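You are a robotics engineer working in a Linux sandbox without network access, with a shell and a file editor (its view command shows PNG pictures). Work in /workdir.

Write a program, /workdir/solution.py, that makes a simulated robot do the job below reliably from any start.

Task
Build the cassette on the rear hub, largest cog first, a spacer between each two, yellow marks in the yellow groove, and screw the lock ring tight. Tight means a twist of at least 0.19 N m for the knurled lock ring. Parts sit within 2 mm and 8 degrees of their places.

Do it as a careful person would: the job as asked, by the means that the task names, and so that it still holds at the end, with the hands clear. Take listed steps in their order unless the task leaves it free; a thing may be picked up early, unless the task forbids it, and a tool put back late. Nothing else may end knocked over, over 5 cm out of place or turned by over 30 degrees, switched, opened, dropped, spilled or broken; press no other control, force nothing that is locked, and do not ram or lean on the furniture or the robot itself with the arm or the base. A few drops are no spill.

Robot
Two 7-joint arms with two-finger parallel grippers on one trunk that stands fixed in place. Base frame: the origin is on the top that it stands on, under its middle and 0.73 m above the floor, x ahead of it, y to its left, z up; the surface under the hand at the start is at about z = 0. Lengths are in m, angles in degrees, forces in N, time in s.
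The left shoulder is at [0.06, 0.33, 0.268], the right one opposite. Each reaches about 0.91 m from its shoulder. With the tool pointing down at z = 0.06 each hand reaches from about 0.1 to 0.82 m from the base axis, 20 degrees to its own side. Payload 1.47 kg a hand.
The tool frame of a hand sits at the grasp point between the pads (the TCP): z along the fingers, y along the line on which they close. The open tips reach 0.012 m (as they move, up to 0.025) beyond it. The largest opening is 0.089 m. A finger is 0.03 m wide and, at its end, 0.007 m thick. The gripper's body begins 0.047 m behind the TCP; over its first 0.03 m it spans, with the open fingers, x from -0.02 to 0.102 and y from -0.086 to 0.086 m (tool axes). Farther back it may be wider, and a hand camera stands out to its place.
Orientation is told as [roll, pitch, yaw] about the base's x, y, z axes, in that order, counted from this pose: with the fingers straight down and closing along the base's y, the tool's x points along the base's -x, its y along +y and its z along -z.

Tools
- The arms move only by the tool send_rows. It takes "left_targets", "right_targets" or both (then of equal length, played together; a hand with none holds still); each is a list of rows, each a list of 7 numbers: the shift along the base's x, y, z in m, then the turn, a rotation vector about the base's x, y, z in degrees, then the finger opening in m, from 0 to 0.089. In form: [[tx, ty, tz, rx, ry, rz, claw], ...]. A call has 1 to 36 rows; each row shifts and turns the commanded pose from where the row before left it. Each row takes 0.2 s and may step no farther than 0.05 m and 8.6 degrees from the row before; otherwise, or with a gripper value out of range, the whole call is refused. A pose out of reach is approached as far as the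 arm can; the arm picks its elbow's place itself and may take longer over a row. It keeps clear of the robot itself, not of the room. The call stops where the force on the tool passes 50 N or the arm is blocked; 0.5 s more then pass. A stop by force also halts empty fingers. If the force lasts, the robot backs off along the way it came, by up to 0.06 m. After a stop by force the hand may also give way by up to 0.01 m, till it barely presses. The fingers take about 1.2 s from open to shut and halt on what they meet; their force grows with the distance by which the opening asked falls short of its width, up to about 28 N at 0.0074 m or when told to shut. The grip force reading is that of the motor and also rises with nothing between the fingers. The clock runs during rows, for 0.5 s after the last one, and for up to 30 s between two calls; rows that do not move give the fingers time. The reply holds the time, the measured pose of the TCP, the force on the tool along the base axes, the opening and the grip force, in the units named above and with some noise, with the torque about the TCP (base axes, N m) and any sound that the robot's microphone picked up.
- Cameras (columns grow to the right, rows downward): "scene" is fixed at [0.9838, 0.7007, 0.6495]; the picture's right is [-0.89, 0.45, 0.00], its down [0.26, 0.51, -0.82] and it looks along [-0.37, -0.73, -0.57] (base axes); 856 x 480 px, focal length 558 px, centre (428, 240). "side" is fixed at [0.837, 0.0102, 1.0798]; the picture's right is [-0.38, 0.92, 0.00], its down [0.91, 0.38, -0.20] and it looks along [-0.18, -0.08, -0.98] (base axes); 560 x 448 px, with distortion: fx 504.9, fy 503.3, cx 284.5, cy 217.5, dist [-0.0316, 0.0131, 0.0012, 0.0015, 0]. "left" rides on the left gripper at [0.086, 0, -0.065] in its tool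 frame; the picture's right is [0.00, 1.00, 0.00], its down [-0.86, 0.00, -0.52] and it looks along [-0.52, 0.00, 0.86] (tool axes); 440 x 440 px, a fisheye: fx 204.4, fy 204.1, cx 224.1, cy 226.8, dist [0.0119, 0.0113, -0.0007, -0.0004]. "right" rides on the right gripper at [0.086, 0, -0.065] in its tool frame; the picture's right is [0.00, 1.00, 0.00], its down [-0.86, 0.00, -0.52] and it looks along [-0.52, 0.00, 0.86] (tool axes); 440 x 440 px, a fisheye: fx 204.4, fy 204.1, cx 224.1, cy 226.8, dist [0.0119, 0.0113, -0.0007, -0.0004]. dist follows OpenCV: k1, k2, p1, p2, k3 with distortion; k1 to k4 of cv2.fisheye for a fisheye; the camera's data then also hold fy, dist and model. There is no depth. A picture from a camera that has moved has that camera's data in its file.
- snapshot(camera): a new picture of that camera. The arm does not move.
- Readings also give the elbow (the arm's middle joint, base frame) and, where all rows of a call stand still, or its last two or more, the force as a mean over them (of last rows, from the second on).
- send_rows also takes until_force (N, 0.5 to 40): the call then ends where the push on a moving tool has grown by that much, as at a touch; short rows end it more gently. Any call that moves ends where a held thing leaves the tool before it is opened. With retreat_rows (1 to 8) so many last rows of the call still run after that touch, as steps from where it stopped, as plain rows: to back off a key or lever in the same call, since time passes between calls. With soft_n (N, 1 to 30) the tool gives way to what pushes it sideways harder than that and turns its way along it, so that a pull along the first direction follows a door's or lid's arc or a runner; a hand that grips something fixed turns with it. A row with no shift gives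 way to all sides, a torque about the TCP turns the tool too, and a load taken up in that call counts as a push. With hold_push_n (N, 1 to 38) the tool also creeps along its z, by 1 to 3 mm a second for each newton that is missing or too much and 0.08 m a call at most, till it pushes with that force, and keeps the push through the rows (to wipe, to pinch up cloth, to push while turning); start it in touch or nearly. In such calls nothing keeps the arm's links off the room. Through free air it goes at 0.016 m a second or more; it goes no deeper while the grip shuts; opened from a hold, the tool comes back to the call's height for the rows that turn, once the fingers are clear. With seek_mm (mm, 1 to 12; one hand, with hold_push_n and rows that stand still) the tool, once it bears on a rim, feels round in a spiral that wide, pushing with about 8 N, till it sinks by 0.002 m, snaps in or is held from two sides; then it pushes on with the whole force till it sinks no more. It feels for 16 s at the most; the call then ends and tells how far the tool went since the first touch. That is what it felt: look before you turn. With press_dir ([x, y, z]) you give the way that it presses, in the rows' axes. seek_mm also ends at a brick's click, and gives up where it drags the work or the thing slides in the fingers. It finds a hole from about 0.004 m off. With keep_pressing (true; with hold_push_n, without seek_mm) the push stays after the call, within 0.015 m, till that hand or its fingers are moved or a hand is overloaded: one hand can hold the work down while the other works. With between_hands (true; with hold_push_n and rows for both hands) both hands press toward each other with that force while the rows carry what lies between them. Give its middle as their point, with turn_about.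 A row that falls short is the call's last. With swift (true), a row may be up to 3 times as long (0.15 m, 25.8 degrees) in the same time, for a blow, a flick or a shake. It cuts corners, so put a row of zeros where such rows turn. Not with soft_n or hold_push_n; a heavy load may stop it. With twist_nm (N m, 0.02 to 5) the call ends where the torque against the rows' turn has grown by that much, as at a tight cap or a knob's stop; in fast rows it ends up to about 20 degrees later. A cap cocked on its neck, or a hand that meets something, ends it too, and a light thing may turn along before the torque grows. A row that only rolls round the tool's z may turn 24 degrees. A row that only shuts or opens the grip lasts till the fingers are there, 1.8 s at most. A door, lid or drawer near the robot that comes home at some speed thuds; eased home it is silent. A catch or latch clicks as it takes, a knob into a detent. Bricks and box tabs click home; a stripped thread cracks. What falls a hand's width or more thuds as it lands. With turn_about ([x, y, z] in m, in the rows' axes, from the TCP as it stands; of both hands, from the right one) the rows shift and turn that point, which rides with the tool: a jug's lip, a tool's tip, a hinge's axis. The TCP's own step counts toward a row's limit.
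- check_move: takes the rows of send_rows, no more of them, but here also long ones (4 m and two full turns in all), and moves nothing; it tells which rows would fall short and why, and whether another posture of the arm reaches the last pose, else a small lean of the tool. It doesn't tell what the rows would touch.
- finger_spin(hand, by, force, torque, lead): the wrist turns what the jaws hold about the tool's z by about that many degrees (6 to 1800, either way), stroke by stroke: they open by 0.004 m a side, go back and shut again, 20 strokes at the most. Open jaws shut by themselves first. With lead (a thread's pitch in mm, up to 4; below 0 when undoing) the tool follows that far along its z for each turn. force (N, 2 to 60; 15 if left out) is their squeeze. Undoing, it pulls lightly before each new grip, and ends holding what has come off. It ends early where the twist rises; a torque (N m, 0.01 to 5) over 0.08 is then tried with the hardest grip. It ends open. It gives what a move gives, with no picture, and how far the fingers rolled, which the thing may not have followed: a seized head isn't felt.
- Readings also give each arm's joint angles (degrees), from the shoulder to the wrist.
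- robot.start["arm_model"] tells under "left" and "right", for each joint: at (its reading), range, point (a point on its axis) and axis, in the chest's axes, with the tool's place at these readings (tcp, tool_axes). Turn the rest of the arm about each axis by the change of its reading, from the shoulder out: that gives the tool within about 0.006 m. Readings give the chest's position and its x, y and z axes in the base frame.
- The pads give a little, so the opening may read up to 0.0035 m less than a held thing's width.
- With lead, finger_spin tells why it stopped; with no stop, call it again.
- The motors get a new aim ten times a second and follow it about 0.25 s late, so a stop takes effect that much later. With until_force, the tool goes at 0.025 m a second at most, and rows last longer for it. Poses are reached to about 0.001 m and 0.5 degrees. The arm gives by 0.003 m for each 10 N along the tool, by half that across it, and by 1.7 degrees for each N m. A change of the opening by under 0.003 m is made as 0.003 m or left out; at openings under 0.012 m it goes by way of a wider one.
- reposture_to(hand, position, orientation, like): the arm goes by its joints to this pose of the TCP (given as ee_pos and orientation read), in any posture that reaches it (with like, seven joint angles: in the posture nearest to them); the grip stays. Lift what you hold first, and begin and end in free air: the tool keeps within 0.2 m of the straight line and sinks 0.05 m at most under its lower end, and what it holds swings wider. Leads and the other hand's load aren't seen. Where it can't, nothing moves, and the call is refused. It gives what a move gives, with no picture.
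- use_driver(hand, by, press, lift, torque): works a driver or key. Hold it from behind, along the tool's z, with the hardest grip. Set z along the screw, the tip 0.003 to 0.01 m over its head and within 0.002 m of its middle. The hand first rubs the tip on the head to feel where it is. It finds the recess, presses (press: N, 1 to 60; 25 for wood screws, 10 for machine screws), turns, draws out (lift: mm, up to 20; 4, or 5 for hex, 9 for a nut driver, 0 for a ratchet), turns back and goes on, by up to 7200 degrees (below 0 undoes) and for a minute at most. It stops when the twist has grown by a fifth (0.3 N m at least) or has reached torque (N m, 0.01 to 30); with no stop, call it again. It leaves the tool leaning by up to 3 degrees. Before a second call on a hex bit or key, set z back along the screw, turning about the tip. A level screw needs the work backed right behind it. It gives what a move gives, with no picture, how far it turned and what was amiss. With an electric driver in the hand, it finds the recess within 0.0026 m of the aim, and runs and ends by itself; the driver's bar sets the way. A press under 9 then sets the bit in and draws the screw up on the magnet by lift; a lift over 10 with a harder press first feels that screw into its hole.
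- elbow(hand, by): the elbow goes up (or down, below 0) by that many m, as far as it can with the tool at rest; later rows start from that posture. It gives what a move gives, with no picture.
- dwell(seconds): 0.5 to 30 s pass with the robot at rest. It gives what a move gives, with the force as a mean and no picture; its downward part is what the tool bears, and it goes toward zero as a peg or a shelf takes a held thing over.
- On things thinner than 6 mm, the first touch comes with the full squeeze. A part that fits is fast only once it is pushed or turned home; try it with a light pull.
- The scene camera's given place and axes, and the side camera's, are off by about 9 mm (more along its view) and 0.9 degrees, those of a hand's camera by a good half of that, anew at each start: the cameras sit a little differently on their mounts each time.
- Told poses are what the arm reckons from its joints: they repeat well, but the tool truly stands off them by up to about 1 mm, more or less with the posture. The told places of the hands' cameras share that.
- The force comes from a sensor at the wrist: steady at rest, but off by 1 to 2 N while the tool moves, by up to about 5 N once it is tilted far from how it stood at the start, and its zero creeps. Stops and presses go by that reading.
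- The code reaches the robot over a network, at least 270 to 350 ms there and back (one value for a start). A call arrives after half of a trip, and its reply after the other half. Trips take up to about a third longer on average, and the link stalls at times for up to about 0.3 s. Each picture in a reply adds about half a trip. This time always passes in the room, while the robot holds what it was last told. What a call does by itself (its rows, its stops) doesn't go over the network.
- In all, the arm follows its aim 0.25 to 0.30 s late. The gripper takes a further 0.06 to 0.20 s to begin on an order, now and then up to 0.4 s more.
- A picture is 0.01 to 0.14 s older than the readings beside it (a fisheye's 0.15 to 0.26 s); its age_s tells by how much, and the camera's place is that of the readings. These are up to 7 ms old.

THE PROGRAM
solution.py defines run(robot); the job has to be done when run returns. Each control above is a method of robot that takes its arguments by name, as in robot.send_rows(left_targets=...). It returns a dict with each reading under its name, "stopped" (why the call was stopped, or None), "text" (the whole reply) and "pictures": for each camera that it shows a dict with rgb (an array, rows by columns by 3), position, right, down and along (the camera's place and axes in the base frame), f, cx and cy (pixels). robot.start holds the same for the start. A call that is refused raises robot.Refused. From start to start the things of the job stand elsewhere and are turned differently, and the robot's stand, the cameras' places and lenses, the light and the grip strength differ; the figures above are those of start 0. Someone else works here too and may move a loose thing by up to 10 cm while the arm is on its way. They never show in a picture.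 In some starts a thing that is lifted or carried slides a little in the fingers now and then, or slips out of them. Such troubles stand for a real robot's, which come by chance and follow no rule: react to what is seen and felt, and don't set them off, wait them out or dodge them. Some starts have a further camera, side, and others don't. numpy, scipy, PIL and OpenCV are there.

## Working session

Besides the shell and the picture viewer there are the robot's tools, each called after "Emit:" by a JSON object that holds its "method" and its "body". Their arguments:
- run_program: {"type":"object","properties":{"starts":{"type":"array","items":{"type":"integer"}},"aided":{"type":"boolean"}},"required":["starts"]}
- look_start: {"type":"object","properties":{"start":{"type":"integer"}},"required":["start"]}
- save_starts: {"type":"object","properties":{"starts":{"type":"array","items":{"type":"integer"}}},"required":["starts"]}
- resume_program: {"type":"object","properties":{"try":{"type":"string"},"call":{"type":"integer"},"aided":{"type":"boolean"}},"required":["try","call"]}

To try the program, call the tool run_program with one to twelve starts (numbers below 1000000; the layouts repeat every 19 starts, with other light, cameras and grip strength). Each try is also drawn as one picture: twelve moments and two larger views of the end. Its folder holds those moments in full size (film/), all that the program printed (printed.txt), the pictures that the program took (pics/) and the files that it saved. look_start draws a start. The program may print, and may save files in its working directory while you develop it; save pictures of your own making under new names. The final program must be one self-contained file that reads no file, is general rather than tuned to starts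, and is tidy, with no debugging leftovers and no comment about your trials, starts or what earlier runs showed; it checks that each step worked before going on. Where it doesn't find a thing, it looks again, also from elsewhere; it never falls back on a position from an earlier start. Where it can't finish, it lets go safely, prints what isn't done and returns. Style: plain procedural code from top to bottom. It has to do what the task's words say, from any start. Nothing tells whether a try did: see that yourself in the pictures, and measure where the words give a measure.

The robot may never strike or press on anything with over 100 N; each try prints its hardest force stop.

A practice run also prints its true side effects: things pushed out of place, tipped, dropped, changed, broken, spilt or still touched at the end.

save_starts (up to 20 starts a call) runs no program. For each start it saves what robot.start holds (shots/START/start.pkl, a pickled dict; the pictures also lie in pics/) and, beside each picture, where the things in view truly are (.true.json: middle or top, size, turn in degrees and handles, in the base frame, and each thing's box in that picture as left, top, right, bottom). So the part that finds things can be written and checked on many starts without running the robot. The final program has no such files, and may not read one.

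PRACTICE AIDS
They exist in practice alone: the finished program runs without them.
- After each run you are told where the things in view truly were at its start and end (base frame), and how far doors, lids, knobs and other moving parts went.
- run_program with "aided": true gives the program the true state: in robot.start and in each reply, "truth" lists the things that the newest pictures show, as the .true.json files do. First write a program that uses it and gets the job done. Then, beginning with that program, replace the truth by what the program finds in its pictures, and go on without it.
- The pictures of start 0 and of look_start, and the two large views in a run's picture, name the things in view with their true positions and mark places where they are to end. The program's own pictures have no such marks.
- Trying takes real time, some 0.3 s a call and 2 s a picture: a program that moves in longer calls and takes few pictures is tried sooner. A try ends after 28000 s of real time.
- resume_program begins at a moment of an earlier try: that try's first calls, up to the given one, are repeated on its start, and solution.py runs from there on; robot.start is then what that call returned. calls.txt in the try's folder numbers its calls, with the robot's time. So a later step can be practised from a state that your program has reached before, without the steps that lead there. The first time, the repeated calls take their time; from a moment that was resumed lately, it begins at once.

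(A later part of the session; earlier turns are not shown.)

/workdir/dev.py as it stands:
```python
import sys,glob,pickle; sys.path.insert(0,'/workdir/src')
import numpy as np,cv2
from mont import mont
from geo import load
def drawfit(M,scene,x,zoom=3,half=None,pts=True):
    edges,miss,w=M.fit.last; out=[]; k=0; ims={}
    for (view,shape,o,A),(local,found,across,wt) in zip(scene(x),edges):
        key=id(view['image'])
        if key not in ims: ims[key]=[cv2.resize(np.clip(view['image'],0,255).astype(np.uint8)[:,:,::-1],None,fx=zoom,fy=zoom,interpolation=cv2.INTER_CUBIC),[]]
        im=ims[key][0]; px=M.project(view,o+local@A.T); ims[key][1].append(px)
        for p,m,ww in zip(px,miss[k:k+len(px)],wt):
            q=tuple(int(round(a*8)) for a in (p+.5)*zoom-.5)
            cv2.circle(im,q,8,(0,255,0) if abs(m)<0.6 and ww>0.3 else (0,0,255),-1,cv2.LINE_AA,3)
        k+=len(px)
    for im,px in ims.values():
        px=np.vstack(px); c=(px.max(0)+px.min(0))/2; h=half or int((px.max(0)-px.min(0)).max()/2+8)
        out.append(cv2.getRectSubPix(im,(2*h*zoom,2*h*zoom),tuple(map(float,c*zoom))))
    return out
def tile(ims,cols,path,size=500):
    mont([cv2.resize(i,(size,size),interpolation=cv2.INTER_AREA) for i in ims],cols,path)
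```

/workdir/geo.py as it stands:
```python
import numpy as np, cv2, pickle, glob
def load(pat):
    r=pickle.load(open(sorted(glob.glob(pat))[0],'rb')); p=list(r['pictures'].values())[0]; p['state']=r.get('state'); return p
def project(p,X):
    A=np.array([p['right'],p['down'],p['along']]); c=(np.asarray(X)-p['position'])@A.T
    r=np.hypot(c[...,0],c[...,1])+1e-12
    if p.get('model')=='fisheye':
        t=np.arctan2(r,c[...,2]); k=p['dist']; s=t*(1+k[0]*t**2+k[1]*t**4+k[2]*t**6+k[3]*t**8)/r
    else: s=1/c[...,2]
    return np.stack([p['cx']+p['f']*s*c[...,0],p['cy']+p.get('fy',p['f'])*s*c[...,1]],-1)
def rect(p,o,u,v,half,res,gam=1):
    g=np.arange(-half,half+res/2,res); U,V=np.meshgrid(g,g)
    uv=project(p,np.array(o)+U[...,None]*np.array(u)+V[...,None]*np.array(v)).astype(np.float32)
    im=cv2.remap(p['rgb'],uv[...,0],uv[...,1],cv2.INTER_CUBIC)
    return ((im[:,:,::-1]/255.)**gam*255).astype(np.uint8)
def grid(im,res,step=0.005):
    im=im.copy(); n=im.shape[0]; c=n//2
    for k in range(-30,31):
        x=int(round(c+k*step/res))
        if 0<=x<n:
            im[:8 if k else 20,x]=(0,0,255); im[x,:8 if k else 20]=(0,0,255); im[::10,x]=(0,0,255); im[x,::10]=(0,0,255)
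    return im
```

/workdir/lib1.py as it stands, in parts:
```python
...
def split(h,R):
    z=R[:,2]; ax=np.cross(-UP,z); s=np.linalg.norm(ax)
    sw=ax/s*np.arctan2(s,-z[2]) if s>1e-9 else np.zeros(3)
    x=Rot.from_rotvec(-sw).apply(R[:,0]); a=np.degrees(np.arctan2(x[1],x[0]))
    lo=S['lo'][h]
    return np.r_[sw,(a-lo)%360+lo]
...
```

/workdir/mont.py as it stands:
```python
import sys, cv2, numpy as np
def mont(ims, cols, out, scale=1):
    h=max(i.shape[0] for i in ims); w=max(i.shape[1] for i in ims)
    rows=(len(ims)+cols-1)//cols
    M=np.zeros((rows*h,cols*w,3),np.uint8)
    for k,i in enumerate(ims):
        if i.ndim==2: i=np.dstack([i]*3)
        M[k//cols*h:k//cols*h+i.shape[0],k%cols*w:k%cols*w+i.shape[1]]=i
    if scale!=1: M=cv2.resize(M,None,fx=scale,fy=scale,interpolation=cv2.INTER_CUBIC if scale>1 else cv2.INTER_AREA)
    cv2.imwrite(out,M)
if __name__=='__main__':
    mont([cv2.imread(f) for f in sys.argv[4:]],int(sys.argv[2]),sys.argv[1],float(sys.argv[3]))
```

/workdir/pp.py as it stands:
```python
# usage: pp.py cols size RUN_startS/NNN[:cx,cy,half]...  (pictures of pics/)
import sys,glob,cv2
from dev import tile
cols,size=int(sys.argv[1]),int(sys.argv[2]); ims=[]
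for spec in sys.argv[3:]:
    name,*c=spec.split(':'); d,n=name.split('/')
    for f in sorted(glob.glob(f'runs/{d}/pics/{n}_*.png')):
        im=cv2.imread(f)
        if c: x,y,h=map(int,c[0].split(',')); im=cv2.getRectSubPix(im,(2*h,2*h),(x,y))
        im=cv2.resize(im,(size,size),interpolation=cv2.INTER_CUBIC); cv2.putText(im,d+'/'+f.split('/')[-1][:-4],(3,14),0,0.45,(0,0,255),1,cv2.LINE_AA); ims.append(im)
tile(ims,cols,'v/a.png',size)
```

View /workdir/v/a.png

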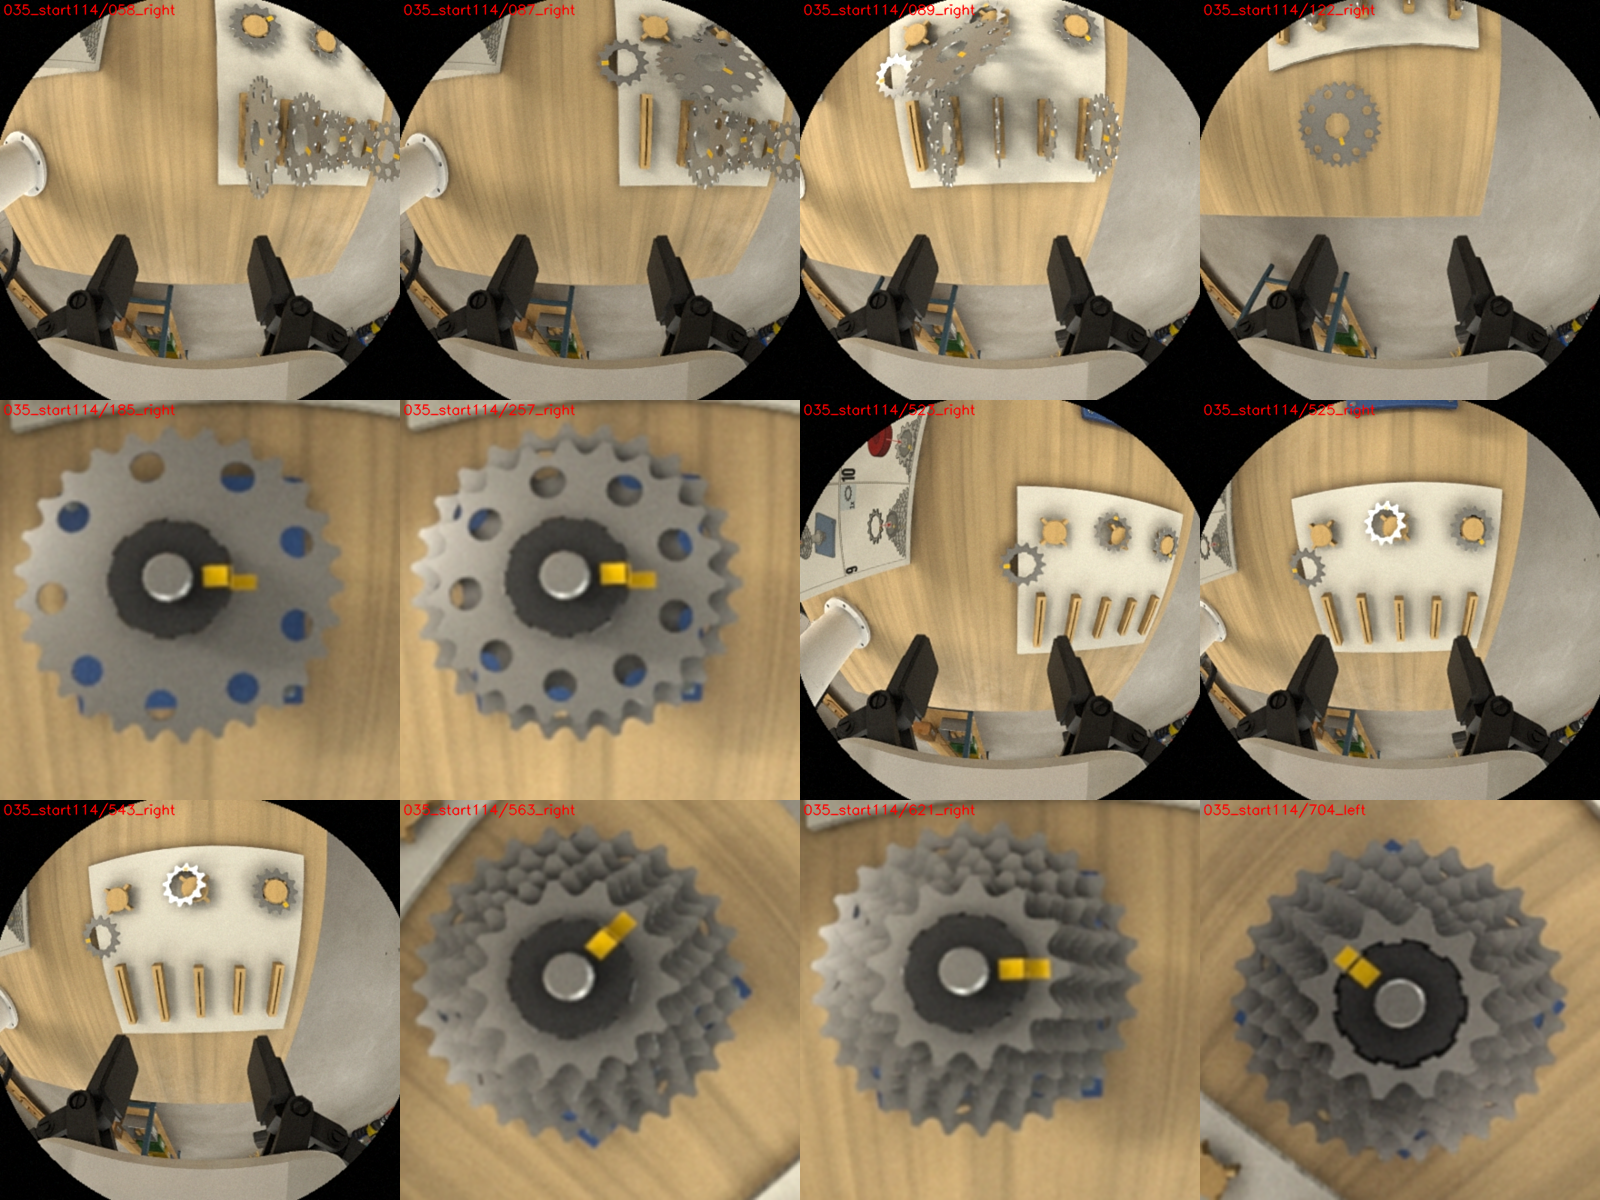

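```bash
cd /workdir && python3 names.py solution.py; grep -n "#" solution.py | cut -c1-170; awk 'length>140' solution.py | wc -l; for s in 121 122; do ls runs/035_start$s/pics | grep png | tail -28 | sed 's/.png//' | tr '\n' ' '; echo; done
```

```text
undefined set()
unused {'run'}
unused local genexpr .0
unused local genexpr .0
unused local genexpr .0
unused local genexpr shift
unused local genexpr .0
unused local search plane
unused local fit_edges hidden
unused local scene x
unused local genexpr .0
unused local round_spots views
unused local round_spots part
unused local round_spots centre
unused local round_spots reach
unused local genexpr .0
unused local place_around seed
unused local place_around reach
unused local genexpr .0
unused local genexpr .0
unused local scene x
unused local genexpr .0
unused local genexpr .0
unused local survey_rack face
unused local survey_rack seen
unused local locate_small_cogs pegs
unused local locate_small_cogs teeth
unused local genexpr .0
unused local genexpr .0
unused local genexpr .0
unused local genexpr .0
unused local obstacles part
unused local genexpr .0
unused local genexpr .0
unused local genexpr .0
unused local genexpr .0
unused local is_seated behind_hub
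unused local is_seated spread
unused local genexpr .0
unused local genexpr .0
22:# The robot.
26:POSTURE = [-20, 8, 15, 100, 0, 73, 0]  # joint angles with the elbow up and the wrist in the middle of its range
27:ARM_LENGTH = 0.637  # the farthest that the wrist gets from the shoulder
28:CAMERA_OUT = 0.086  # from the TCP to the hand camera, along the tool's x
30:FINGER_REACH = [0.0247, 0.0253, 0.0243, 0.0232, 0.0213, 0.0188, 0.0125]  # of the tips beyond the TCP, at those openings
33:# The parts; cogs are named by their number of teeth.
39:TOOTH = np.array([[0, 1.6], [0.07, 1.4], [0.2, -1.0], [0.3, -2.65], [0.4, -3.65], [0.5, -3.9]])  # share of a pitch, height in mm
41:RING_TURN = 1080  # from the start of the lock ring's thread to its seat
43:# Heights above the top.
46:RING_START, RING_GRIP = 0.135, 0.1555  # of the lock ring at the start of its thread, and of the TCP that grips it there
49:# What marks an edge: any contrast, or a tint on its inner side.
53:rig = {}  # the robot, its last reading and all that is known of the scene
56:# ---------------------------------------------------------------- Geometry
122:# ---------------------------------------------------------------- Shapes
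191:# ---------------------------------------------------------------- Pictures
424:# ---------------------------------------------------------------- Arms
640:# ---------------------------------------------------------------- Finding the hub and the parts
761:    # The spacers rest on crosses that run diagonally to their rows.
841:# ---------------------------------------------------------------- Picking up and setting down
869:    ground[(ground - origin) @ facing(axes, UP)[:, 2] > -THICKNESS[part] / 2, 2] = floor  # a part that leans has an edge under it
1113:# ---------------------------------------------------------------- Fitting
1319:            if part == LAST_COG:  # the splines reach only just into this one, so its height does not tell whether it is on them
1345:# ---------------------------------------------------------------- The job
1407:    # The gripper keeps out of the space of the board that leans between the robot and the hub.
0
527_right 531_left 533_left 536_left 544_left 551_left 558_left 565_left 573_left 580_left 593_left 596_left 598_left 600_left 603_left 610_left 617_left 619_left 624_right 627_right 632_left 639_left 648_right 657_right 661_left 663_left 666_left 673_left 
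486_left 493_left 500_left 502_left 508_right 510_right 513_right 520_right 528_right 533_left 535_left 538_left 545_left 552_left 554_left 560_right 562_right 565_right 572_right 582_left 591_left 593_left 595_left 598_left 607_left 609_left 612_left 620_left 
```

```bash
cd /workdir && A=035_start121; B=035_start122; python3 pp.py 4 400 $A/536 $A/544 $A/580 $A/596 $A/603 $A/610 $A/617 $A/673 $B/595 $B/598 $B/609 $B/612
```

```text
(no output)
```

View /workdir/v/a.png

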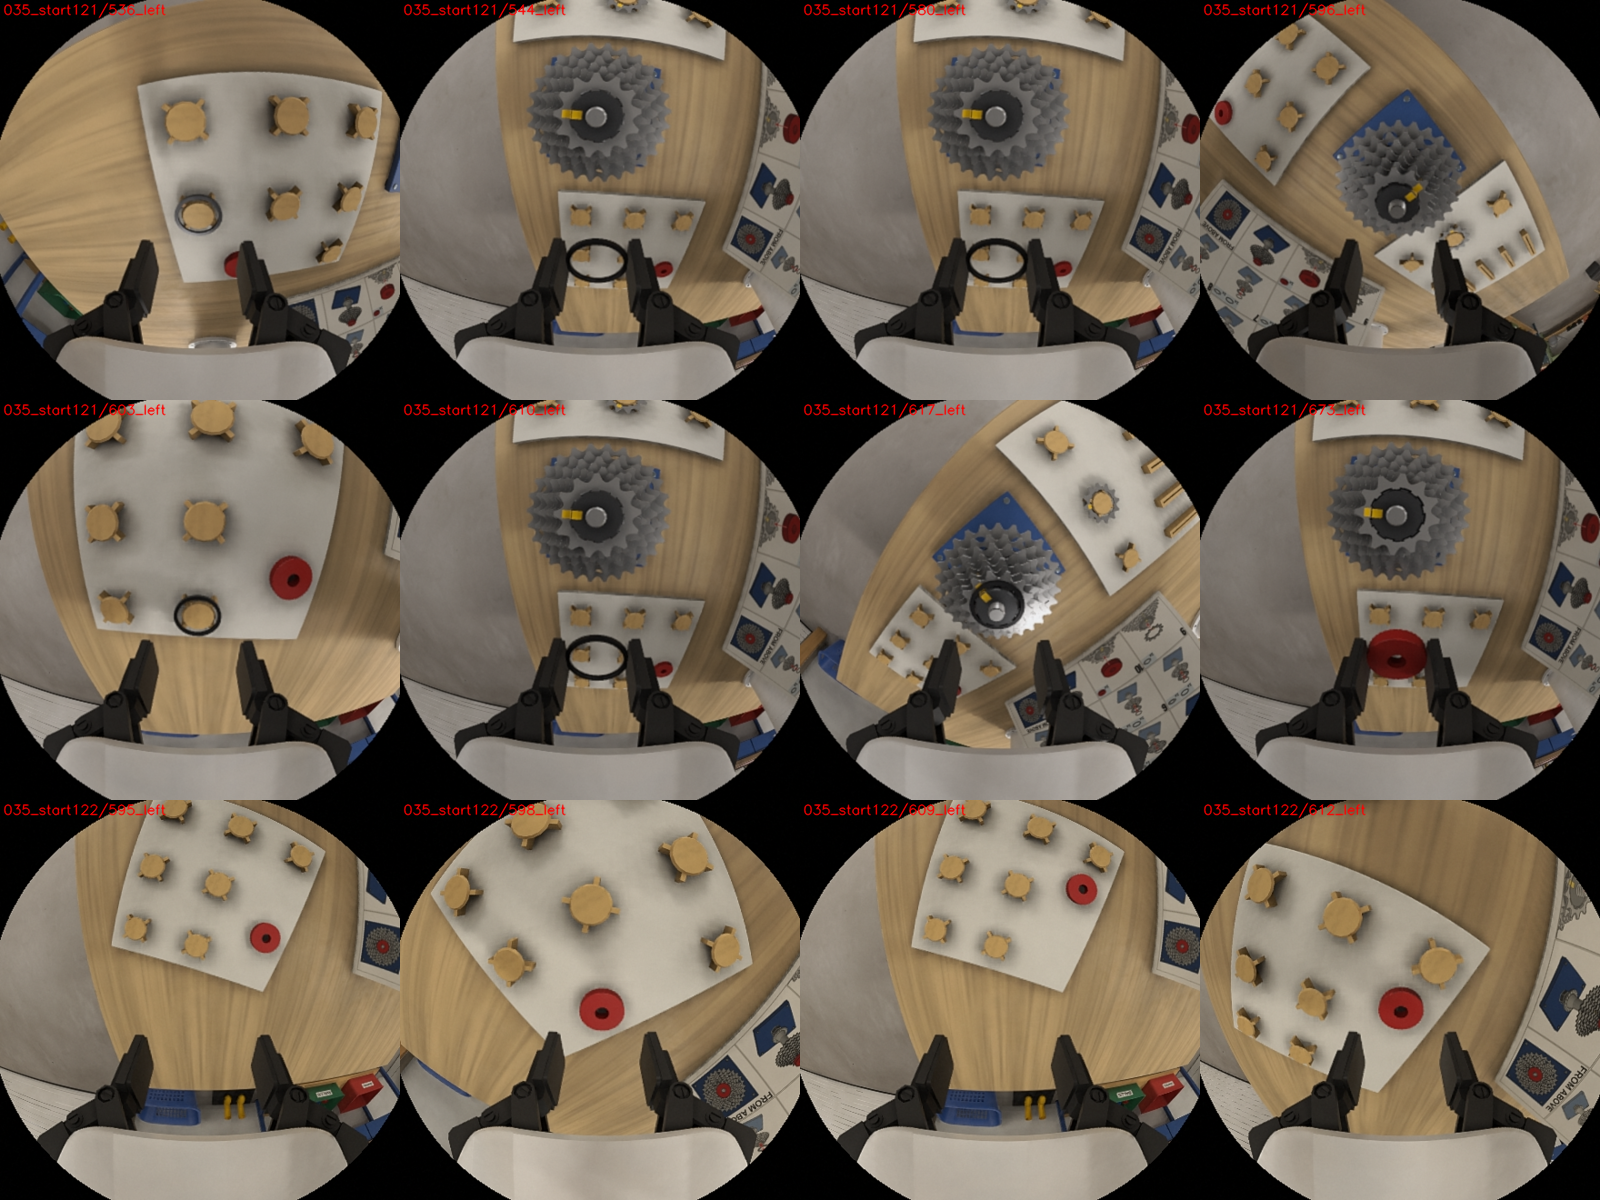

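Emit:
{"method": "run_program", "body": {"starts": [124,125,126,127,128,129,130,131,132,133]}}

```text
start 124: the program ran to its end; ended at 1281 s after 559 calls; force stops 0; side effects: none; picture: runs/036_start124/film.png
truly, at the start (base frame, m): rear hub middle [0.549, 0.095, 0.068], turned -86.0 degrees; twenty eight tooth cog middle [0.497, -0.209, 0.067], turned -90.0 degrees; twenty four tooth cog middle [0.549, -0.209, 0.059], turned -90.0 degrees; twenty one tooth cog middle [0.705, -0.21, 0.053], turned -90.0 degrees; eighteen tooth cog middle [0.601, -0.209, 0.047], turned -90.0 degrees; sixteen tooth cog middle [0.653, -0.21, 0.043], turned -90.0 degrees; fourteen tooth cog middle [0.51, -0.079, 0.022], turned 125.0 degrees; thirteen tooth cog middle [0.694, -0.08, 0.022], turned 40.0 degrees; twelve tooth cog middle [0.602, -0.079, 0.022], turned 160.0 degrees; cassette spacer middle [0.685, 0.256, 0.023], turned 96.0 degrees; cassette spacer middle [0.677, 0.335, 0.023], turned 96.0 degrees; cassette spacer middle [0.669, 0.415, 0.023], turned 96.0 degrees; cassette spacer middle [0.605, 0.248, 0.023], turned 96.0 degrees; cassette spacer middle [0.597, 0.328, 0.023], turned 96.0 degrees; cassette spacer middle [0.59, 0.407, 0.023], turned 96.0 degrees; cassette spacer middle [0.525, 0.24, 0.023], turned 96.0 degrees
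truly, at the end (base frame, m): rear hub middle [0.549, 0.095, 0.068], turned -86.0 degrees; twenty eight tooth cog middle [0.549, 0.095, 0.093], turned -87.0 degrees; twenty four tooth cog middle [0.549, 0.094, 0.098], turned -86.0 degrees; twenty one tooth cog middle [0.549, 0.095, 0.103], turned -87.0 degrees; eighteen tooth cog middle [0.549, 0.094, 0.107], turned -87.0 degrees; sixteen tooth cog middle [0.549, 0.095, 0.112], turned -87.0 degrees; fourteen tooth cog middle [0.549, 0.095, 0.116], turned -87.0 degrees; thirteen tooth cog middle [0.549, 0.095, 0.121], turned -87.0 degrees; twelve tooth cog middle [0.549, 0.095, 0.126], turned -87.0 degrees; cassette spacer middle [0.549, 0.094, 0.105], turned 86.0 degrees; cassette spacer middle [0.549, 0.095, 0.114], turned 87.0 degrees; cassette spacer middle [0.549, 0.095, 0.124], turned 87.0 degrees; cassette spacer middle [0.549, 0.094, 0.1], turned 4.0 degrees; cassette spacer middle [0.549, 0.094, 0.109], turned 86.0 degrees; cassette spacer middle [0.549, 0.094, 0.119], turned 83.0 degrees; cassette spacer middle [0.549, 0.094, 0.095], turned 7.0 degrees
Trouble with the lock ring: the fingers did not get the part.
The lock ring is tight after 1076 degrees: the twist at the wrist rose to the torque asked for

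start 125: the program ran to its end; ended at 1348 s after 555 calls; force stops 0; side effects: none; picture: runs/036_start125/film.png
truly, at the start (base frame, m): rear hub middle [0.564, -0.012, 0.068], turned 101.0 degrees; twenty eight tooth cog middle [0.477, -0.294, 0.067], turned -90.0 degrees; twenty four tooth cog middle [0.529, -0.294, 0.059], turned -90.0 degrees; twenty one tooth cog middle [0.685, -0.295, 0.053], turned -90.0 degrees; eighteen tooth cog middle [0.581, -0.294, 0.047], turned -90.0 degrees; sixteen tooth cog middle [0.633, -0.294, 0.043], turned -90.0 degrees; fourteen tooth cog middle [0.489, -0.164, 0.022], turned 125.0 degrees; thirteen tooth cog middle [0.673, -0.165, 0.022], turned 40.0 degrees; twelve tooth cog middle [0.581, -0.164, 0.022], turned 160.0 degrees; cassette spacer middle [0.646, 0.134, 0.023], turned 83.0 degrees; cassette spacer middle [0.655, 0.214, 0.023], turned 83.0 degrees; cassette spacer middle [0.665, 0.293, 0.023], turned 83.0 degrees; cassette spacer middle [0.567, 0.144, 0.023], turned 83.0 degrees; cassette spacer middle [0.576, 0.223, 0.023], turned 83.0 degrees; cassette spacer middle [0.585, 0.303, 0.023], turned 83.0 degrees; cassette spacer middle [0.487, 0.153, 0.023], turned 83.0 degrees
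truly, at the end (base frame, m): rear hub middle [0.564, -0.012, 0.068], turned 101.0 degrees; twenty eight tooth cog middle [0.564, -0.012, 0.093], turned 101.0 degrees; twenty four tooth cog middle [0.564, -0.012, 0.098], turned 101.0 degrees; twenty one tooth cog middle [0.564, -0.012, 0.103], turned 100.0 degrees; eighteen tooth cog middle [0.564, -0.012, 0.107], turned 101.0 degrees; sixteen tooth cog middle [0.564, -0.012, 0.112], turned 101.0 degrees; fourteen tooth cog middle [0.564, -0.012, 0.116], turned 101.0 degrees; thirteen tooth cog middle [0.564, -0.012, 0.121], turned 102.0 degrees; twelve tooth cog middle [0.564, -0.012, 0.126], turned 101.0 degrees; cassette spacer middle [0.564, -0.013, 0.095], turned 3.0 degrees; cassette spacer middle [0.564, -0.012, 0.109], turned 3.0 degrees; cassette spacer middle [0.564, -0.012, 0.119], turned 4.0 degrees; cassette spacer middle [0.564, -0.012, 0.1], turned 3.0 degrees; cassette spacer middle [0.564, -0.012, 0.114], turned 3.0 degrees; cassette spacer middle [0.564, -0.012, 0.124], turned 3.0 degrees; cassette spacer middle [0.564, -0.012, 0.105], turned 3.0 degrees
Trouble with the 16-tooth cog: the part slipped out of the right hand.
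The lock ring is tight after 1070 degrees: the twist at the wrist rose to the torque asked for

start 126: the program ran to its end; ended at 1296 s after 547 calls; force stops 0; side effects: none; picture: runs/036_start126/film.png
truly, at the start (base frame, m): rear hub middle [0.445, -0.03, 0.068], turned 79.0 degrees; twenty eight tooth cog middle [0.386, -0.316, 0.067], turned -93.0 degrees; twenty four tooth cog middle [0.438, -0.319, 0.059], turned -93.0 degrees; twenty one tooth cog middle [0.594, -0.326, 0.053], turned -93.0 degrees; eighteen tooth cog middle [0.49, -0.321, 0.047], turned -93.0 degrees; sixteen tooth cog middle [0.542, -0.324, 0.043], turned -93.0 degrees; fourteen tooth cog middle [0.404, -0.187, 0.022], turned 122.0 degrees; thirteen tooth cog middle [0.588, -0.196, 0.022], turned 37.0 degrees; twelve tooth cog middle [0.496, -0.191, 0.022], turned 157.0 degrees; cassette spacer middle [0.554, 0.139, 0.023], turned 83.0 degrees; cassette spacer middle [0.563, 0.218, 0.023], turned 83.0 degrees; cassette spacer middle [0.573, 0.298, 0.023], turned 83.0 degrees; cassette spacer middle [0.474, 0.149, 0.023], turned 83.0 degrees; cassette spacer middle [0.484, 0.228, 0.023], turned 83.0 degrees; cassette spacer middle [0.494, 0.307, 0.023], turned 83.0 degrees; cassette spacer middle [0.395, 0.158, 0.023], turned 83.0 degrees
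truly, at the end (base frame, m): rear hub middle [0.445, -0.03, 0.068], turned 79.0 degrees; twenty eight tooth cog middle [0.445, -0.029, 0.093], turned 79.0 degrees; twenty four tooth cog middle [0.445, -0.029, 0.098], turned 80.0 degrees; twenty one tooth cog middle [0.445, -0.029, 0.103], turned 79.0 degrees; eighteen tooth cog middle [0.445, -0.029, 0.107], turned 78.0 degrees; sixteen tooth cog middle [0.445, -0.029, 0.112], turned 79.0 degrees; fourteen tooth cog middle [0.445, -0.029, 0.116], turned 79.0 degrees; thirteen tooth cog middle [0.445, -0.03, 0.121], turned 79.0 degrees; twelve tooth cog middle [0.445, -0.03, 0.126], turned 79.0 degrees; cassette spacer middle [0.445, -0.03, 0.095], turned 4.0 degrees; cassette spacer middle [0.445, -0.03, 0.109], turned 4.0 degrees; cassette spacer middle [0.445, -0.029, 0.119], turned 2.0 degrees; cassette spacer middle [0.445, -0.03, 0.1], turned 3.0 degrees; cassette spacer middle [0.445, -0.029, 0.114], turned 3.0 degrees; cassette spacer middle [0.445, -0.029, 0.124], turned 5.0 degrees; cassette spacer middle [0.445, -0.03, 0.105], turned 5.0 degrees
The lock ring is tight after 1062 degrees: the twist at the wrist rose to the torque asked for

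start 127: the program ran to its end; ended at 1233 s after 536 calls; force stops 0; side effects: none; picture: runs/036_start127/film.png
truly, at the start (base frame, m): rear hub middle [0.554, 0.026, 0.068], turned 81.0 degrees; twenty eight tooth cog middle [0.475, -0.272, 0.067], turned -96.0 degrees; twenty four tooth cog middle [0.527, -0.277, 0.059], turned -96.0 degrees; twenty one tooth cog middle [0.682, -0.293, 0.053], turned -96.0 degrees; eighteen tooth cog middle [0.578, -0.282, 0.047], turned -96.0 degrees; sixteen tooth cog middle [0.63, -0.287, 0.043], turned -96.0 degrees; fourteen tooth cog middle [0.5, -0.144, 0.022], turned 119.0 degrees; thirteen tooth cog middle [0.683, -0.162, 0.022], turned 34.0 degrees; twelve tooth cog middle [0.591, -0.153, 0.022], turned 154.0 degrees; cassette spacer middle [0.692, 0.201, 0.023], turned 98.0 degrees; cassette spacer middle [0.681, 0.28, 0.023], turned 98.0 degrees; cassette spacer middle [0.669, 0.359, 0.023], turned 98.0 degrees; cassette spacer middle [0.613, 0.189, 0.023], turned 98.0 degrees; cassette spacer middle [0.601, 0.269, 0.023], turned 98.0 degrees; cassette spacer middle [0.59, 0.348, 0.023], turned 98.0 degrees; cassette spacer middle [0.534, 0.178, 0.023], turned 98.0 degrees
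truly, at the end (base frame, m): rear hub middle [0.554, 0.026, 0.068], turned 81.0 degrees; twenty eight tooth cog middle [0.554, 0.026, 0.093], turned 82.0 degrees; twenty four tooth cog middle [0.554, 0.026, 0.098], turned 82.0 degrees; twenty one tooth cog middle [0.554, 0.026, 0.103], turned 81.0 degrees; eighteen tooth cog middle [0.554, 0.026, 0.107], turned 82.0 degrees; sixteen tooth cog middle [0.554, 0.026, 0.112], turned 81.0 degrees; fourteen tooth cog middle [0.554, 0.026, 0.116], turned 80.0 degrees; thirteen tooth cog middle [0.554, 0.026, 0.121], turned 81.0 degrees; twelve tooth cog middle [0.554, 0.026, 0.126], turned 81.0 degrees; cassette spacer middle [0.554, 0.026, 0.105], turned 89.0 degrees; cassette spacer middle [0.554, 0.026, 0.114], turned 90.0 degrees; cassette spacer middle [0.554, 0.026, 0.124], turned 90.0 degrees; cassette spacer middle [0.554, 0.026, 0.1], turned 10.0 degrees; cassette spacer middle [0.554, 0.026, 0.109], turned 89.0 degrees; cassette spacer middle [0.554, 0.026, 0.119], turned 89.0 degrees; cassette spacer middle [0.554, 0.025, 0.095], turned 10.0 degrees
The lock ring is tight after 1078 degrees: the twist at the wrist rose to the torque asked for

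start 128: the program ran to its end; ended at 1302 s after 553 calls; force stops 0; side effects: none; picture: runs/036_start128/film.png
truly, at the start (base frame, m): rear hub middle [0.591, 0.093, 0.068], turned 81.0 degrees; twenty eight tooth cog middle [0.477, -0.236, 0.067], turned -95.0 degrees; twenty four tooth cog middle [0.529, -0.24, 0.059], turned -95.0 degrees; twenty one tooth cog middle [0.684, -0.252, 0.053], turned -95.0 degrees; eighteen tooth cog middle [0.581, -0.244, 0.047], turned -95.0 degrees; sixteen tooth cog middle [0.633, -0.248, 0.043], turned -95.0 degrees; fourteen tooth cog middle [0.499, -0.107, 0.022], turned 120.0 degrees; thirteen tooth cog middle [0.683, -0.122, 0.022], turned 35.0 degrees; twelve tooth cog middle [0.591, -0.115, 0.022], turned 155.0 degrees; cassette spacer middle [0.678, 0.272, 0.023], turned 101.0 degrees; cassette spacer middle [0.662, 0.35, 0.023], turned 101.0 degrees; cassette spacer middle [0.646, 0.429, 0.023], turned 101.0 degrees; cassette spacer middle [0.599, 0.256, 0.023], turned 101.0 degrees; cassette spacer middle [0.584, 0.335, 0.023], turned 101.0 degrees; cassette spacer middle [0.568, 0.413, 0.023], turned 101.0 degrees; cassette spacer middle [0.521, 0.241, 0.023], turned 101.0 degrees
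truly, at the end (base frame, m): rear hub middle [0.591, 0.093, 0.068], turned 81.0 degrees; twenty eight tooth cog middle [0.591, 0.093, 0.093], turned 82.0 degrees; twenty four tooth cog middle [0.591, 0.093, 0.098], turned 82.0 degrees; twenty one tooth cog middle [0.591, 0.093, 0.103], turned 82.0 degrees; eighteen tooth cog middle [0.591, 0.093, 0.107], turned 81.0 degrees; sixteen tooth cog middle [0.592, 0.093, 0.112], turned 81.0 degrees; fourteen tooth cog middle [0.591, 0.093, 0.116], turned 79.0 degrees; thirteen tooth cog middle [0.591, 0.093, 0.121], turned 81.0 degrees; twelve tooth cog middle [0.591, 0.093, 0.126], turned 81.0 degrees; cassette spacer middle [0.591, 0.092, 0.105], turned 91.0 degrees; cassette spacer middle [0.591, 0.092, 0.114], turned 90.0 degrees; cassette spacer middle [0.591, 0.093, 0.124], turned 81.0 degrees; cassette spacer middle [0.591, 0.092, 0.1], turned 0.0 degrees; cassette spacer middle [0.591, 0.093, 0.109], turned 79.0 degrees; cassette spacer middle [0.591, 0.093, 0.119], turned 89.0 degrees; cassette spacer middle [0.591, 0.093, 0.095], turned 2.0 degrees
The lock ring is tight after 1071 degrees: the twist at the wrist rose to the torque asked for

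start 129: the program ran to its end; ended at 1271 s after 545 calls; force stops 0; side effects: none; picture: runs/036_start129/film.png
truly, at the start (base frame, m): rear hub middle [0.567, 0.079, 0.068], turned -88.0 degrees; twenty eight tooth cog middle [0.476, -0.246, 0.067], turned -83.0 degrees; twenty four tooth cog middle [0.527, -0.24, 0.059], turned -83.0 degrees; twenty one tooth cog middle [0.682, -0.221, 0.053], turned -83.0 degrees; eighteen tooth cog middle [0.579, -0.233, 0.047], turned -83.0 degrees; sixteen tooth cog middle [0.63, -0.227, 0.043], turned -83.0 degrees; fourteen tooth cog middle [0.472, -0.116, 0.022], turned 132.0 degrees; thirteen tooth cog middle [0.654, -0.093, 0.022], turned 47.0 degrees; twelve tooth cog middle [0.563, -0.104, 0.022], turned 167.0 degrees; cassette spacer middle [0.65, 0.224, 0.023], turned 83.0 degrees; cassette spacer middle [0.659, 0.304, 0.023], turned 83.0 degrees; cassette spacer middle [0.669, 0.383, 0.023], turned 83.0 degrees; cassette spacer middle [0.571, 0.234, 0.023], turned 83.0 degrees; cassette spacer middle [0.58, 0.313, 0.023], turned 83.0 degrees; cassette spacer middle [0.589, 0.393, 0.023], turned 83.0 degrees; cassette spacer middle [0.491, 0.243, 0.023], turned 83.0 degrees
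truly, at the end (base frame, m): rear hub middle [0.567, 0.079, 0.068], turned -88.0 degrees; twenty eight tooth cog middle [0.567, 0.08, 0.093], turned -88.0 degrees; twenty four tooth cog middle [0.567, 0.079, 0.098], turned -88.0 degrees; twenty one tooth cog middle [0.567, 0.08, 0.103], turned -88.0 degrees; eighteen tooth cog middle [0.567, 0.079, 0.107], turned -88.0 degrees; sixteen tooth cog middle [0.566, 0.08, 0.112], turned -88.0 degrees; fourteen tooth cog middle [0.567, 0.079, 0.116], turned -88.0 degrees; thirteen tooth cog middle [0.566, 0.079, 0.121], turned -88.0 degrees; twelve tooth cog middle [0.566, 0.08, 0.126], turned -88.0 degrees; cassette spacer middle [0.567, 0.079, 0.095], turned 4.0 degrees; cassette spacer middle [0.566, 0.079, 0.109], turned 4.0 degrees; cassette spacer middle [0.567, 0.08, 0.119], turned 9.0 degrees; cassette spacer middle [0.567, 0.079, 0.1], turned 4.0 degrees; cassette spacer middle [0.567, 0.08, 0.114], turned 5.0 degrees; cassette spacer middle [0.566, 0.079, 0.124], turned 3.0 degrees; cassette spacer middle [0.567, 0.079, 0.105], turned 4.0 degrees
The lock ring is tight after 1072 degrees: the twist at the wrist rose to the torque asked for

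start 130: the program ran to its end; ended at 1275 s after 540 calls; force stops 0; side effects: none; picture: runs/036_start130/film.png
truly, at the start (base frame, m): rear hub middle [0.553, -0.028, 0.068], turned 102.0 degrees; twenty eight tooth cog middle [0.481, -0.317, 0.067], turned -93.0 degrees; twenty four tooth cog middle [0.532, -0.32, 0.059], turned -93.0 degrees; twenty one tooth cog middle [0.688, -0.328, 0.053], turned -93.0 degrees; eighteen tooth cog middle [0.584, -0.323, 0.047], turned -93.0 degrees; sixteen tooth cog middle [0.636, -0.325, 0.043], turned -93.0 degrees; fourteen tooth cog middle [0.5, -0.187, 0.022], turned 122.0 degrees; thirteen tooth cog middle [0.684, -0.198, 0.022], turned 37.0 degrees; twelve tooth cog middle [0.592, -0.193, 0.022], turned 157.0 degrees; cassette spacer middle [0.646, 0.117, 0.023], turned 87.0 degrees; cassette spacer middle [0.65, 0.197, 0.023], turned 87.0 degrees; cassette spacer middle [0.654, 0.277, 0.023], turned 87.0 degrees; cassette spacer middle [0.566, 0.122, 0.023], turned 87.0 degrees; cassette spacer middle [0.57, 0.202, 0.023], turned 87.0 degrees; cassette spacer middle [0.574, 0.281, 0.023], turned 87.0 degrees; cassette spacer middle [0.486, 0.126, 0.023], turned 87.0 degrees
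truly, at the end (base frame, m): rear hub middle [0.553, -0.028, 0.068], turned 102.0 degrees; twenty eight tooth cog middle [0.553, -0.028, 0.093], turned 102.0 degrees; twenty four tooth cog middle [0.553, -0.028, 0.098], turned 103.0 degrees; twenty one tooth cog middle [0.553, -0.028, 0.103], turned 102.0 degrees; eighteen tooth cog middle [0.553, -0.028, 0.107], turned 101.0 degrees; sixteen tooth cog middle [0.553, -0.028, 0.112], turned 102.0 degrees; fourteen tooth cog middle [0.553, -0.029, 0.116], turned 102.0 degrees; thirteen tooth cog middle [0.553, -0.029, 0.121], turned 101.0 degrees; twelve tooth cog middle [0.553, -0.028, 0.126], turned 102.0 degrees; cassette spacer middle [0.553, -0.029, 0.095], turned 9.0 degrees; cassette spacer middle [0.553, -0.028, 0.109], turned 8.0 degrees; cassette spacer middle [0.553, -0.028, 0.119], turned 5.0 degrees; cassette spacer middle [0.553, -0.029, 0.1], turned -1.0 degrees; cassette spacer middle [0.553, -0.028, 0.114], turned 10.0 degrees; cassette spacer middle [0.553, -0.028, 0.124], turned 7.0 degrees; cassette spacer middle [0.553, -0.029, 0.105], turned 97.0 degrees
The lock ring is tight after 1077 degrees: the twist at the wrist rose to the torque asked for

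start 131: the program ran to its end; ended at 1266 s after 552 calls; force stops 0; side effects: none; picture: runs/036_start131/film.png
truly, at the start (base frame, m): rear hub middle [0.595, 0.083, 0.068], turned 85.0 degrees; twenty eight tooth cog middle [0.473, -0.199, 0.067], turned -100.0 degrees; twenty four tooth cog middle [0.525, -0.208, 0.059], turned -100.0 degrees; twenty one tooth cog middle [0.678, -0.236, 0.053], turned -100.0 degrees; eighteen tooth cog middle [0.576, -0.218, 0.047], turned -100.0 degrees; sixteen tooth cog middle [0.627, -0.227, 0.043], turned -100.0 degrees; fourteen tooth cog middle [0.508, -0.073, 0.022], turned 115.0 degrees; thirteen tooth cog middle [0.69, -0.106, 0.022], turned 30.0 degrees; twelve tooth cog middle [0.599, -0.09, 0.022], turned 150.0 degrees; cassette spacer middle [0.652, 0.224, 0.023], turned 82.0 degrees; cassette spacer middle [0.663, 0.303, 0.023], turned 82.0 degrees; cassette spacer middle [0.674, 0.383, 0.023], turned 82.0 degrees; cassette spacer middle [0.573, 0.235, 0.023], turned 82.0 degrees; cassette spacer middle [0.584, 0.314, 0.023], turned 82.0 degrees; cassette spacer middle [0.595, 0.394, 0.023], turned 82.0 degrees; cassette spacer middle [0.494, 0.246, 0.023], turned 82.0 degrees
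truly, at the end (base frame, m): rear hub middle [0.595, 0.083, 0.068], turned 85.0 degrees; twenty eight tooth cog middle [0.595, 0.083, 0.093], turned 85.0 degrees; twenty four tooth cog middle [0.595, 0.083, 0.098], turned 85.0 degrees; twenty one tooth cog middle [0.595, 0.083, 0.103], turned 85.0 degrees; eighteen tooth cog middle [0.595, 0.083, 0.107], turned 85.0 degrees; sixteen tooth cog middle [0.595, 0.083, 0.112], turned 86.0 degrees; fourteen tooth cog middle [0.595, 0.083, 0.116], turned 85.0 degrees; thirteen tooth cog middle [0.595, 0.083, 0.121], turned 85.0 degrees; twelve tooth cog middle [0.595, 0.083, 0.126], turned 85.0 degrees; cassette spacer middle [0.595, 0.083, 0.095], turned 2.0 degrees; cassette spacer middle [0.595, 0.083, 0.109], turned 3.0 degrees; cassette spacer middle [0.595, 0.083, 0.119], turned 3.0 degrees; cassette spacer middle [0.595, 0.083, 0.1], turned -11.0 degrees; cassette spacer middle [0.596, 0.083, 0.114], turned 3.0 degrees; cassette spacer middle [0.595, 0.083, 0.124], turned 5.0 degrees; cassette spacer middle [0.595, 0.083, 0.105], turned 3.0 degrees
The lock ring is tight after 1072 degrees: the twist at the wrist rose to the torque asked for

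start 132: the program ran to its end; ended at 1291 s after 559 calls; force stops 0; side effects: none; picture: runs/036_start132/film.png
truly, at the start (base frame, m): rear hub middle [0.539, 0.015, 0.068], turned 96.0 degrees; twenty eight tooth cog middle [0.472, -0.287, 0.067], turned -84.0 degrees; twenty four tooth cog middle [0.524, -0.282, 0.059], turned -84.0 degrees; twenty one tooth cog middle [0.679, -0.267, 0.053], turned -84.0 degrees; eighteen tooth cog middle [0.575, -0.277, 0.047], turned -84.0 degrees; sixteen tooth cog middle [0.627, -0.272, 0.043], turned -84.0 degrees; fourteen tooth cog middle [0.471, -0.157, 0.022], turned 131.0 degrees; thirteen tooth cog middle [0.654, -0.138, 0.022], turned 46.0 degrees; twelve tooth cog middle [0.562, -0.148, 0.022], turned 166.0 degrees; cassette spacer middle [0.671, 0.191, 0.023], turned 94.0 degrees; cassette spacer middle [0.665, 0.271, 0.023], turned 94.0 degrees; cassette spacer middle [0.659, 0.351, 0.023], turned 94.0 degrees; cassette spacer middle [0.591, 0.185, 0.023], turned 94.0 degrees; cassette spacer middle [0.585, 0.265, 0.023], turned 94.0 degrees; cassette spacer middle [0.579, 0.345, 0.023], turned 94.0 degrees; cassette spacer middle [0.511, 0.179, 0.023], turned 94.0 degrees
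truly, at the end (base frame, m): rear hub middle [0.539, 0.015, 0.068], turned 96.0 degrees; twenty eight tooth cog middle [0.539, 0.015, 0.093], turned 95.0 degrees; twenty four tooth cog middle [0.539, 0.015, 0.098], turned 97.0 degrees; twenty one tooth cog middle [0.539, 0.015, 0.103], turned 95.0 degrees; eighteen tooth cog middle [0.539, 0.015, 0.107], turned 95.0 degrees; sixteen tooth cog middle [0.539, 0.015, 0.112], turned 95.0 degrees; fourteen tooth cog middle [0.539, 0.015, 0.116], turned 95.0 degrees; thirteen tooth cog middle [0.539, 0.015, 0.121], turned 96.0 degrees; twelve tooth cog middle [0.539, 0.015, 0.126], turned 96.0 degrees; cassette spacer middle [0.539, 0.015, 0.105], turned 85.0 degrees; cassette spacer middle [0.539, 0.015, 0.114], turned 86.0 degrees; cassette spacer middle [0.539, 0.015, 0.124], turned 86.0 degrees; cassette spacer middle [0.539, 0.014, 0.1], turned 92.0 degrees; cassette spacer middle [0.539, 0.015, 0.109], turned 79.0 degrees; cassette spacer middle [0.539, 0.015, 0.119], turned 88.0 degrees; cassette spacer middle [0.539, 0.015, 0.095], turned 85.0 degrees
The lock ring is tight after 1065 degrees: the twist at the wrist rose to the torque asked for

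start 133: the program ran to its end; ended at 1237 s after 543 calls; force stops 0; side effects: none; picture: runs/036_start133/film.png
truly, at the start (base frame, m): rear hub middle [0.543, 0.049, 0.068], turned 93.0 degrees; twenty eight tooth cog middle [0.437, -0.306, 0.067], turned -88.0 degrees; twenty four tooth cog middle [0.489, -0.304, 0.059], turned -88.0 degrees; twenty one tooth cog middle [0.645, -0.3, 0.053], turned -88.0 degrees; eighteen tooth cog middle [0.541, -0.303, 0.047], turned -88.0 degrees; sixteen tooth cog middle [0.593, -0.301, 0.043], turned -88.0 degrees; fourteen tooth cog middle [0.445, -0.176, 0.022], turned 127.0 degrees; thirteen tooth cog middle [0.629, -0.17, 0.022], turned 42.0 degrees; twelve tooth cog middle [0.537, -0.173, 0.022], turned 162.0 degrees; cassette spacer middle [0.638, 0.207, 0.023], turned 94.0 degrees; cassette spacer middle [0.632, 0.287, 0.023], turned 94.0 degrees; cassette spacer middle [0.627, 0.367, 0.023], turned 94.0 degrees; cassette spacer middle [0.559, 0.202, 0.023], turned 94.0 degrees; cassette spacer middle [0.553, 0.281, 0.023], turned 94.0 degrees; cassette spacer middle [0.547, 0.361, 0.023], turned 94.0 degrees; cassette spacer middle [0.479, 0.196, 0.023], turned 94.0 degrees
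truly, at the end (base frame, m): rear hub middle [0.543, 0.049, 0.068], turned 93.0 degrees; twenty eight tooth cog middle [0.543, 0.049, 0.093], turned 93.0 degrees; twenty four tooth cog middle [0.543, 0.049, 0.098], turned 93.0 degrees; twenty one tooth cog middle [0.543, 0.049, 0.103], turned 93.0 degrees; eighteen tooth cog middle [0.543, 0.049, 0.107], turned 94.0 degrees; sixteen tooth cog middle [0.543, 0.049, 0.112], turned 93.0 degrees; fourteen tooth cog middle [0.543, 0.049, 0.116], turned 92.0 degrees; thirteen tooth cog middle [0.543, 0.049, 0.121], turned 94.0 degrees; twelve tooth cog middle [0.543, 0.049, 0.126], turned 93.0 degrees; cassette spacer middle [0.543, 0.049, 0.105], turned 4.0 degrees; cassette spacer middle [0.543, 0.049, 0.114], turned 87.0 degrees; cassette spacer middle [0.543, 0.049, 0.124], turned 86.0 degrees; cassette spacer middle [0.543, 0.049, 0.1], turned 5.0 degrees; cassette spacer middle [0.543, 0.049, 0.109], turned 92.0 degrees; cassette spacer middle [0.543, 0.05, 0.119], turned 89.0 degrees; cassette spacer middle [0.543, 0.049, 0.095], turned 5.0 degrees
The lock ring is tight after 1071 degrees: the twist at the wrist rose to the torque asked for
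```

```bash
cd /workdir && cmp solution.py old/final2.py && cmp solution.py runs/036_start133/solution.py && echo "solution.py unchanged"; python3 - <<'EOF'
import glob,json,cv2,numpy as np
from dev import tile
ims=[]
for d in sorted(glob.glob('runs/03[56]_start*')):
    fs=sorted(glob.glob(d+'/film/*.png'))
    if not fs: continue
    im=cv2.imread(fs[-1]); b,g,r=[im[...,k].astype(float) for k in range(3)]
    blue=cv2.blur(((b>r+25)&(b>g+10)).astype(np.float32),(61,41))
    h,w=blue.shape; blue[:int(.3*h)]=0; blue[:,:int(.3*w)]=0; blue[:,int(.8*w):]=0
    x,y=cv2.minMaxLoc(blue)[3]
    c=cv2.resize(cv2.getRectSubPix(im,(190,190),(x,y-30)),(260,260),interpolation=cv2.INTER_CUBIC)
    cv2.putText(c,d.split('start')[1],(4,18),0,0.6,(0,0,255),2,cv2.LINE_AA); ims.append(c)
print(len(ims)); tile(ims,7,'v/end.png',260)
EOF
ls runs/036_start124/pics | grep png | tail -8 | tr '\n' ' '; echo; ls runs/036_start125/pics | grep png | sed 's/.png//' | sed -n 62,80p | tr '\n' ' '
```

```text
solution.py unchanged
21
575_left.png 577_left.png 579_left.png 582_left.png 592_left.png 594_left.png 598_left.png 605_left.png 
343_left 352_left 354_left 358_right 360_right 375_right 377_right 379_right 390_left 402_right 415_right 420_left 422_left 426_left 433_left 441_left 443_left 449_right 451_right 
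```

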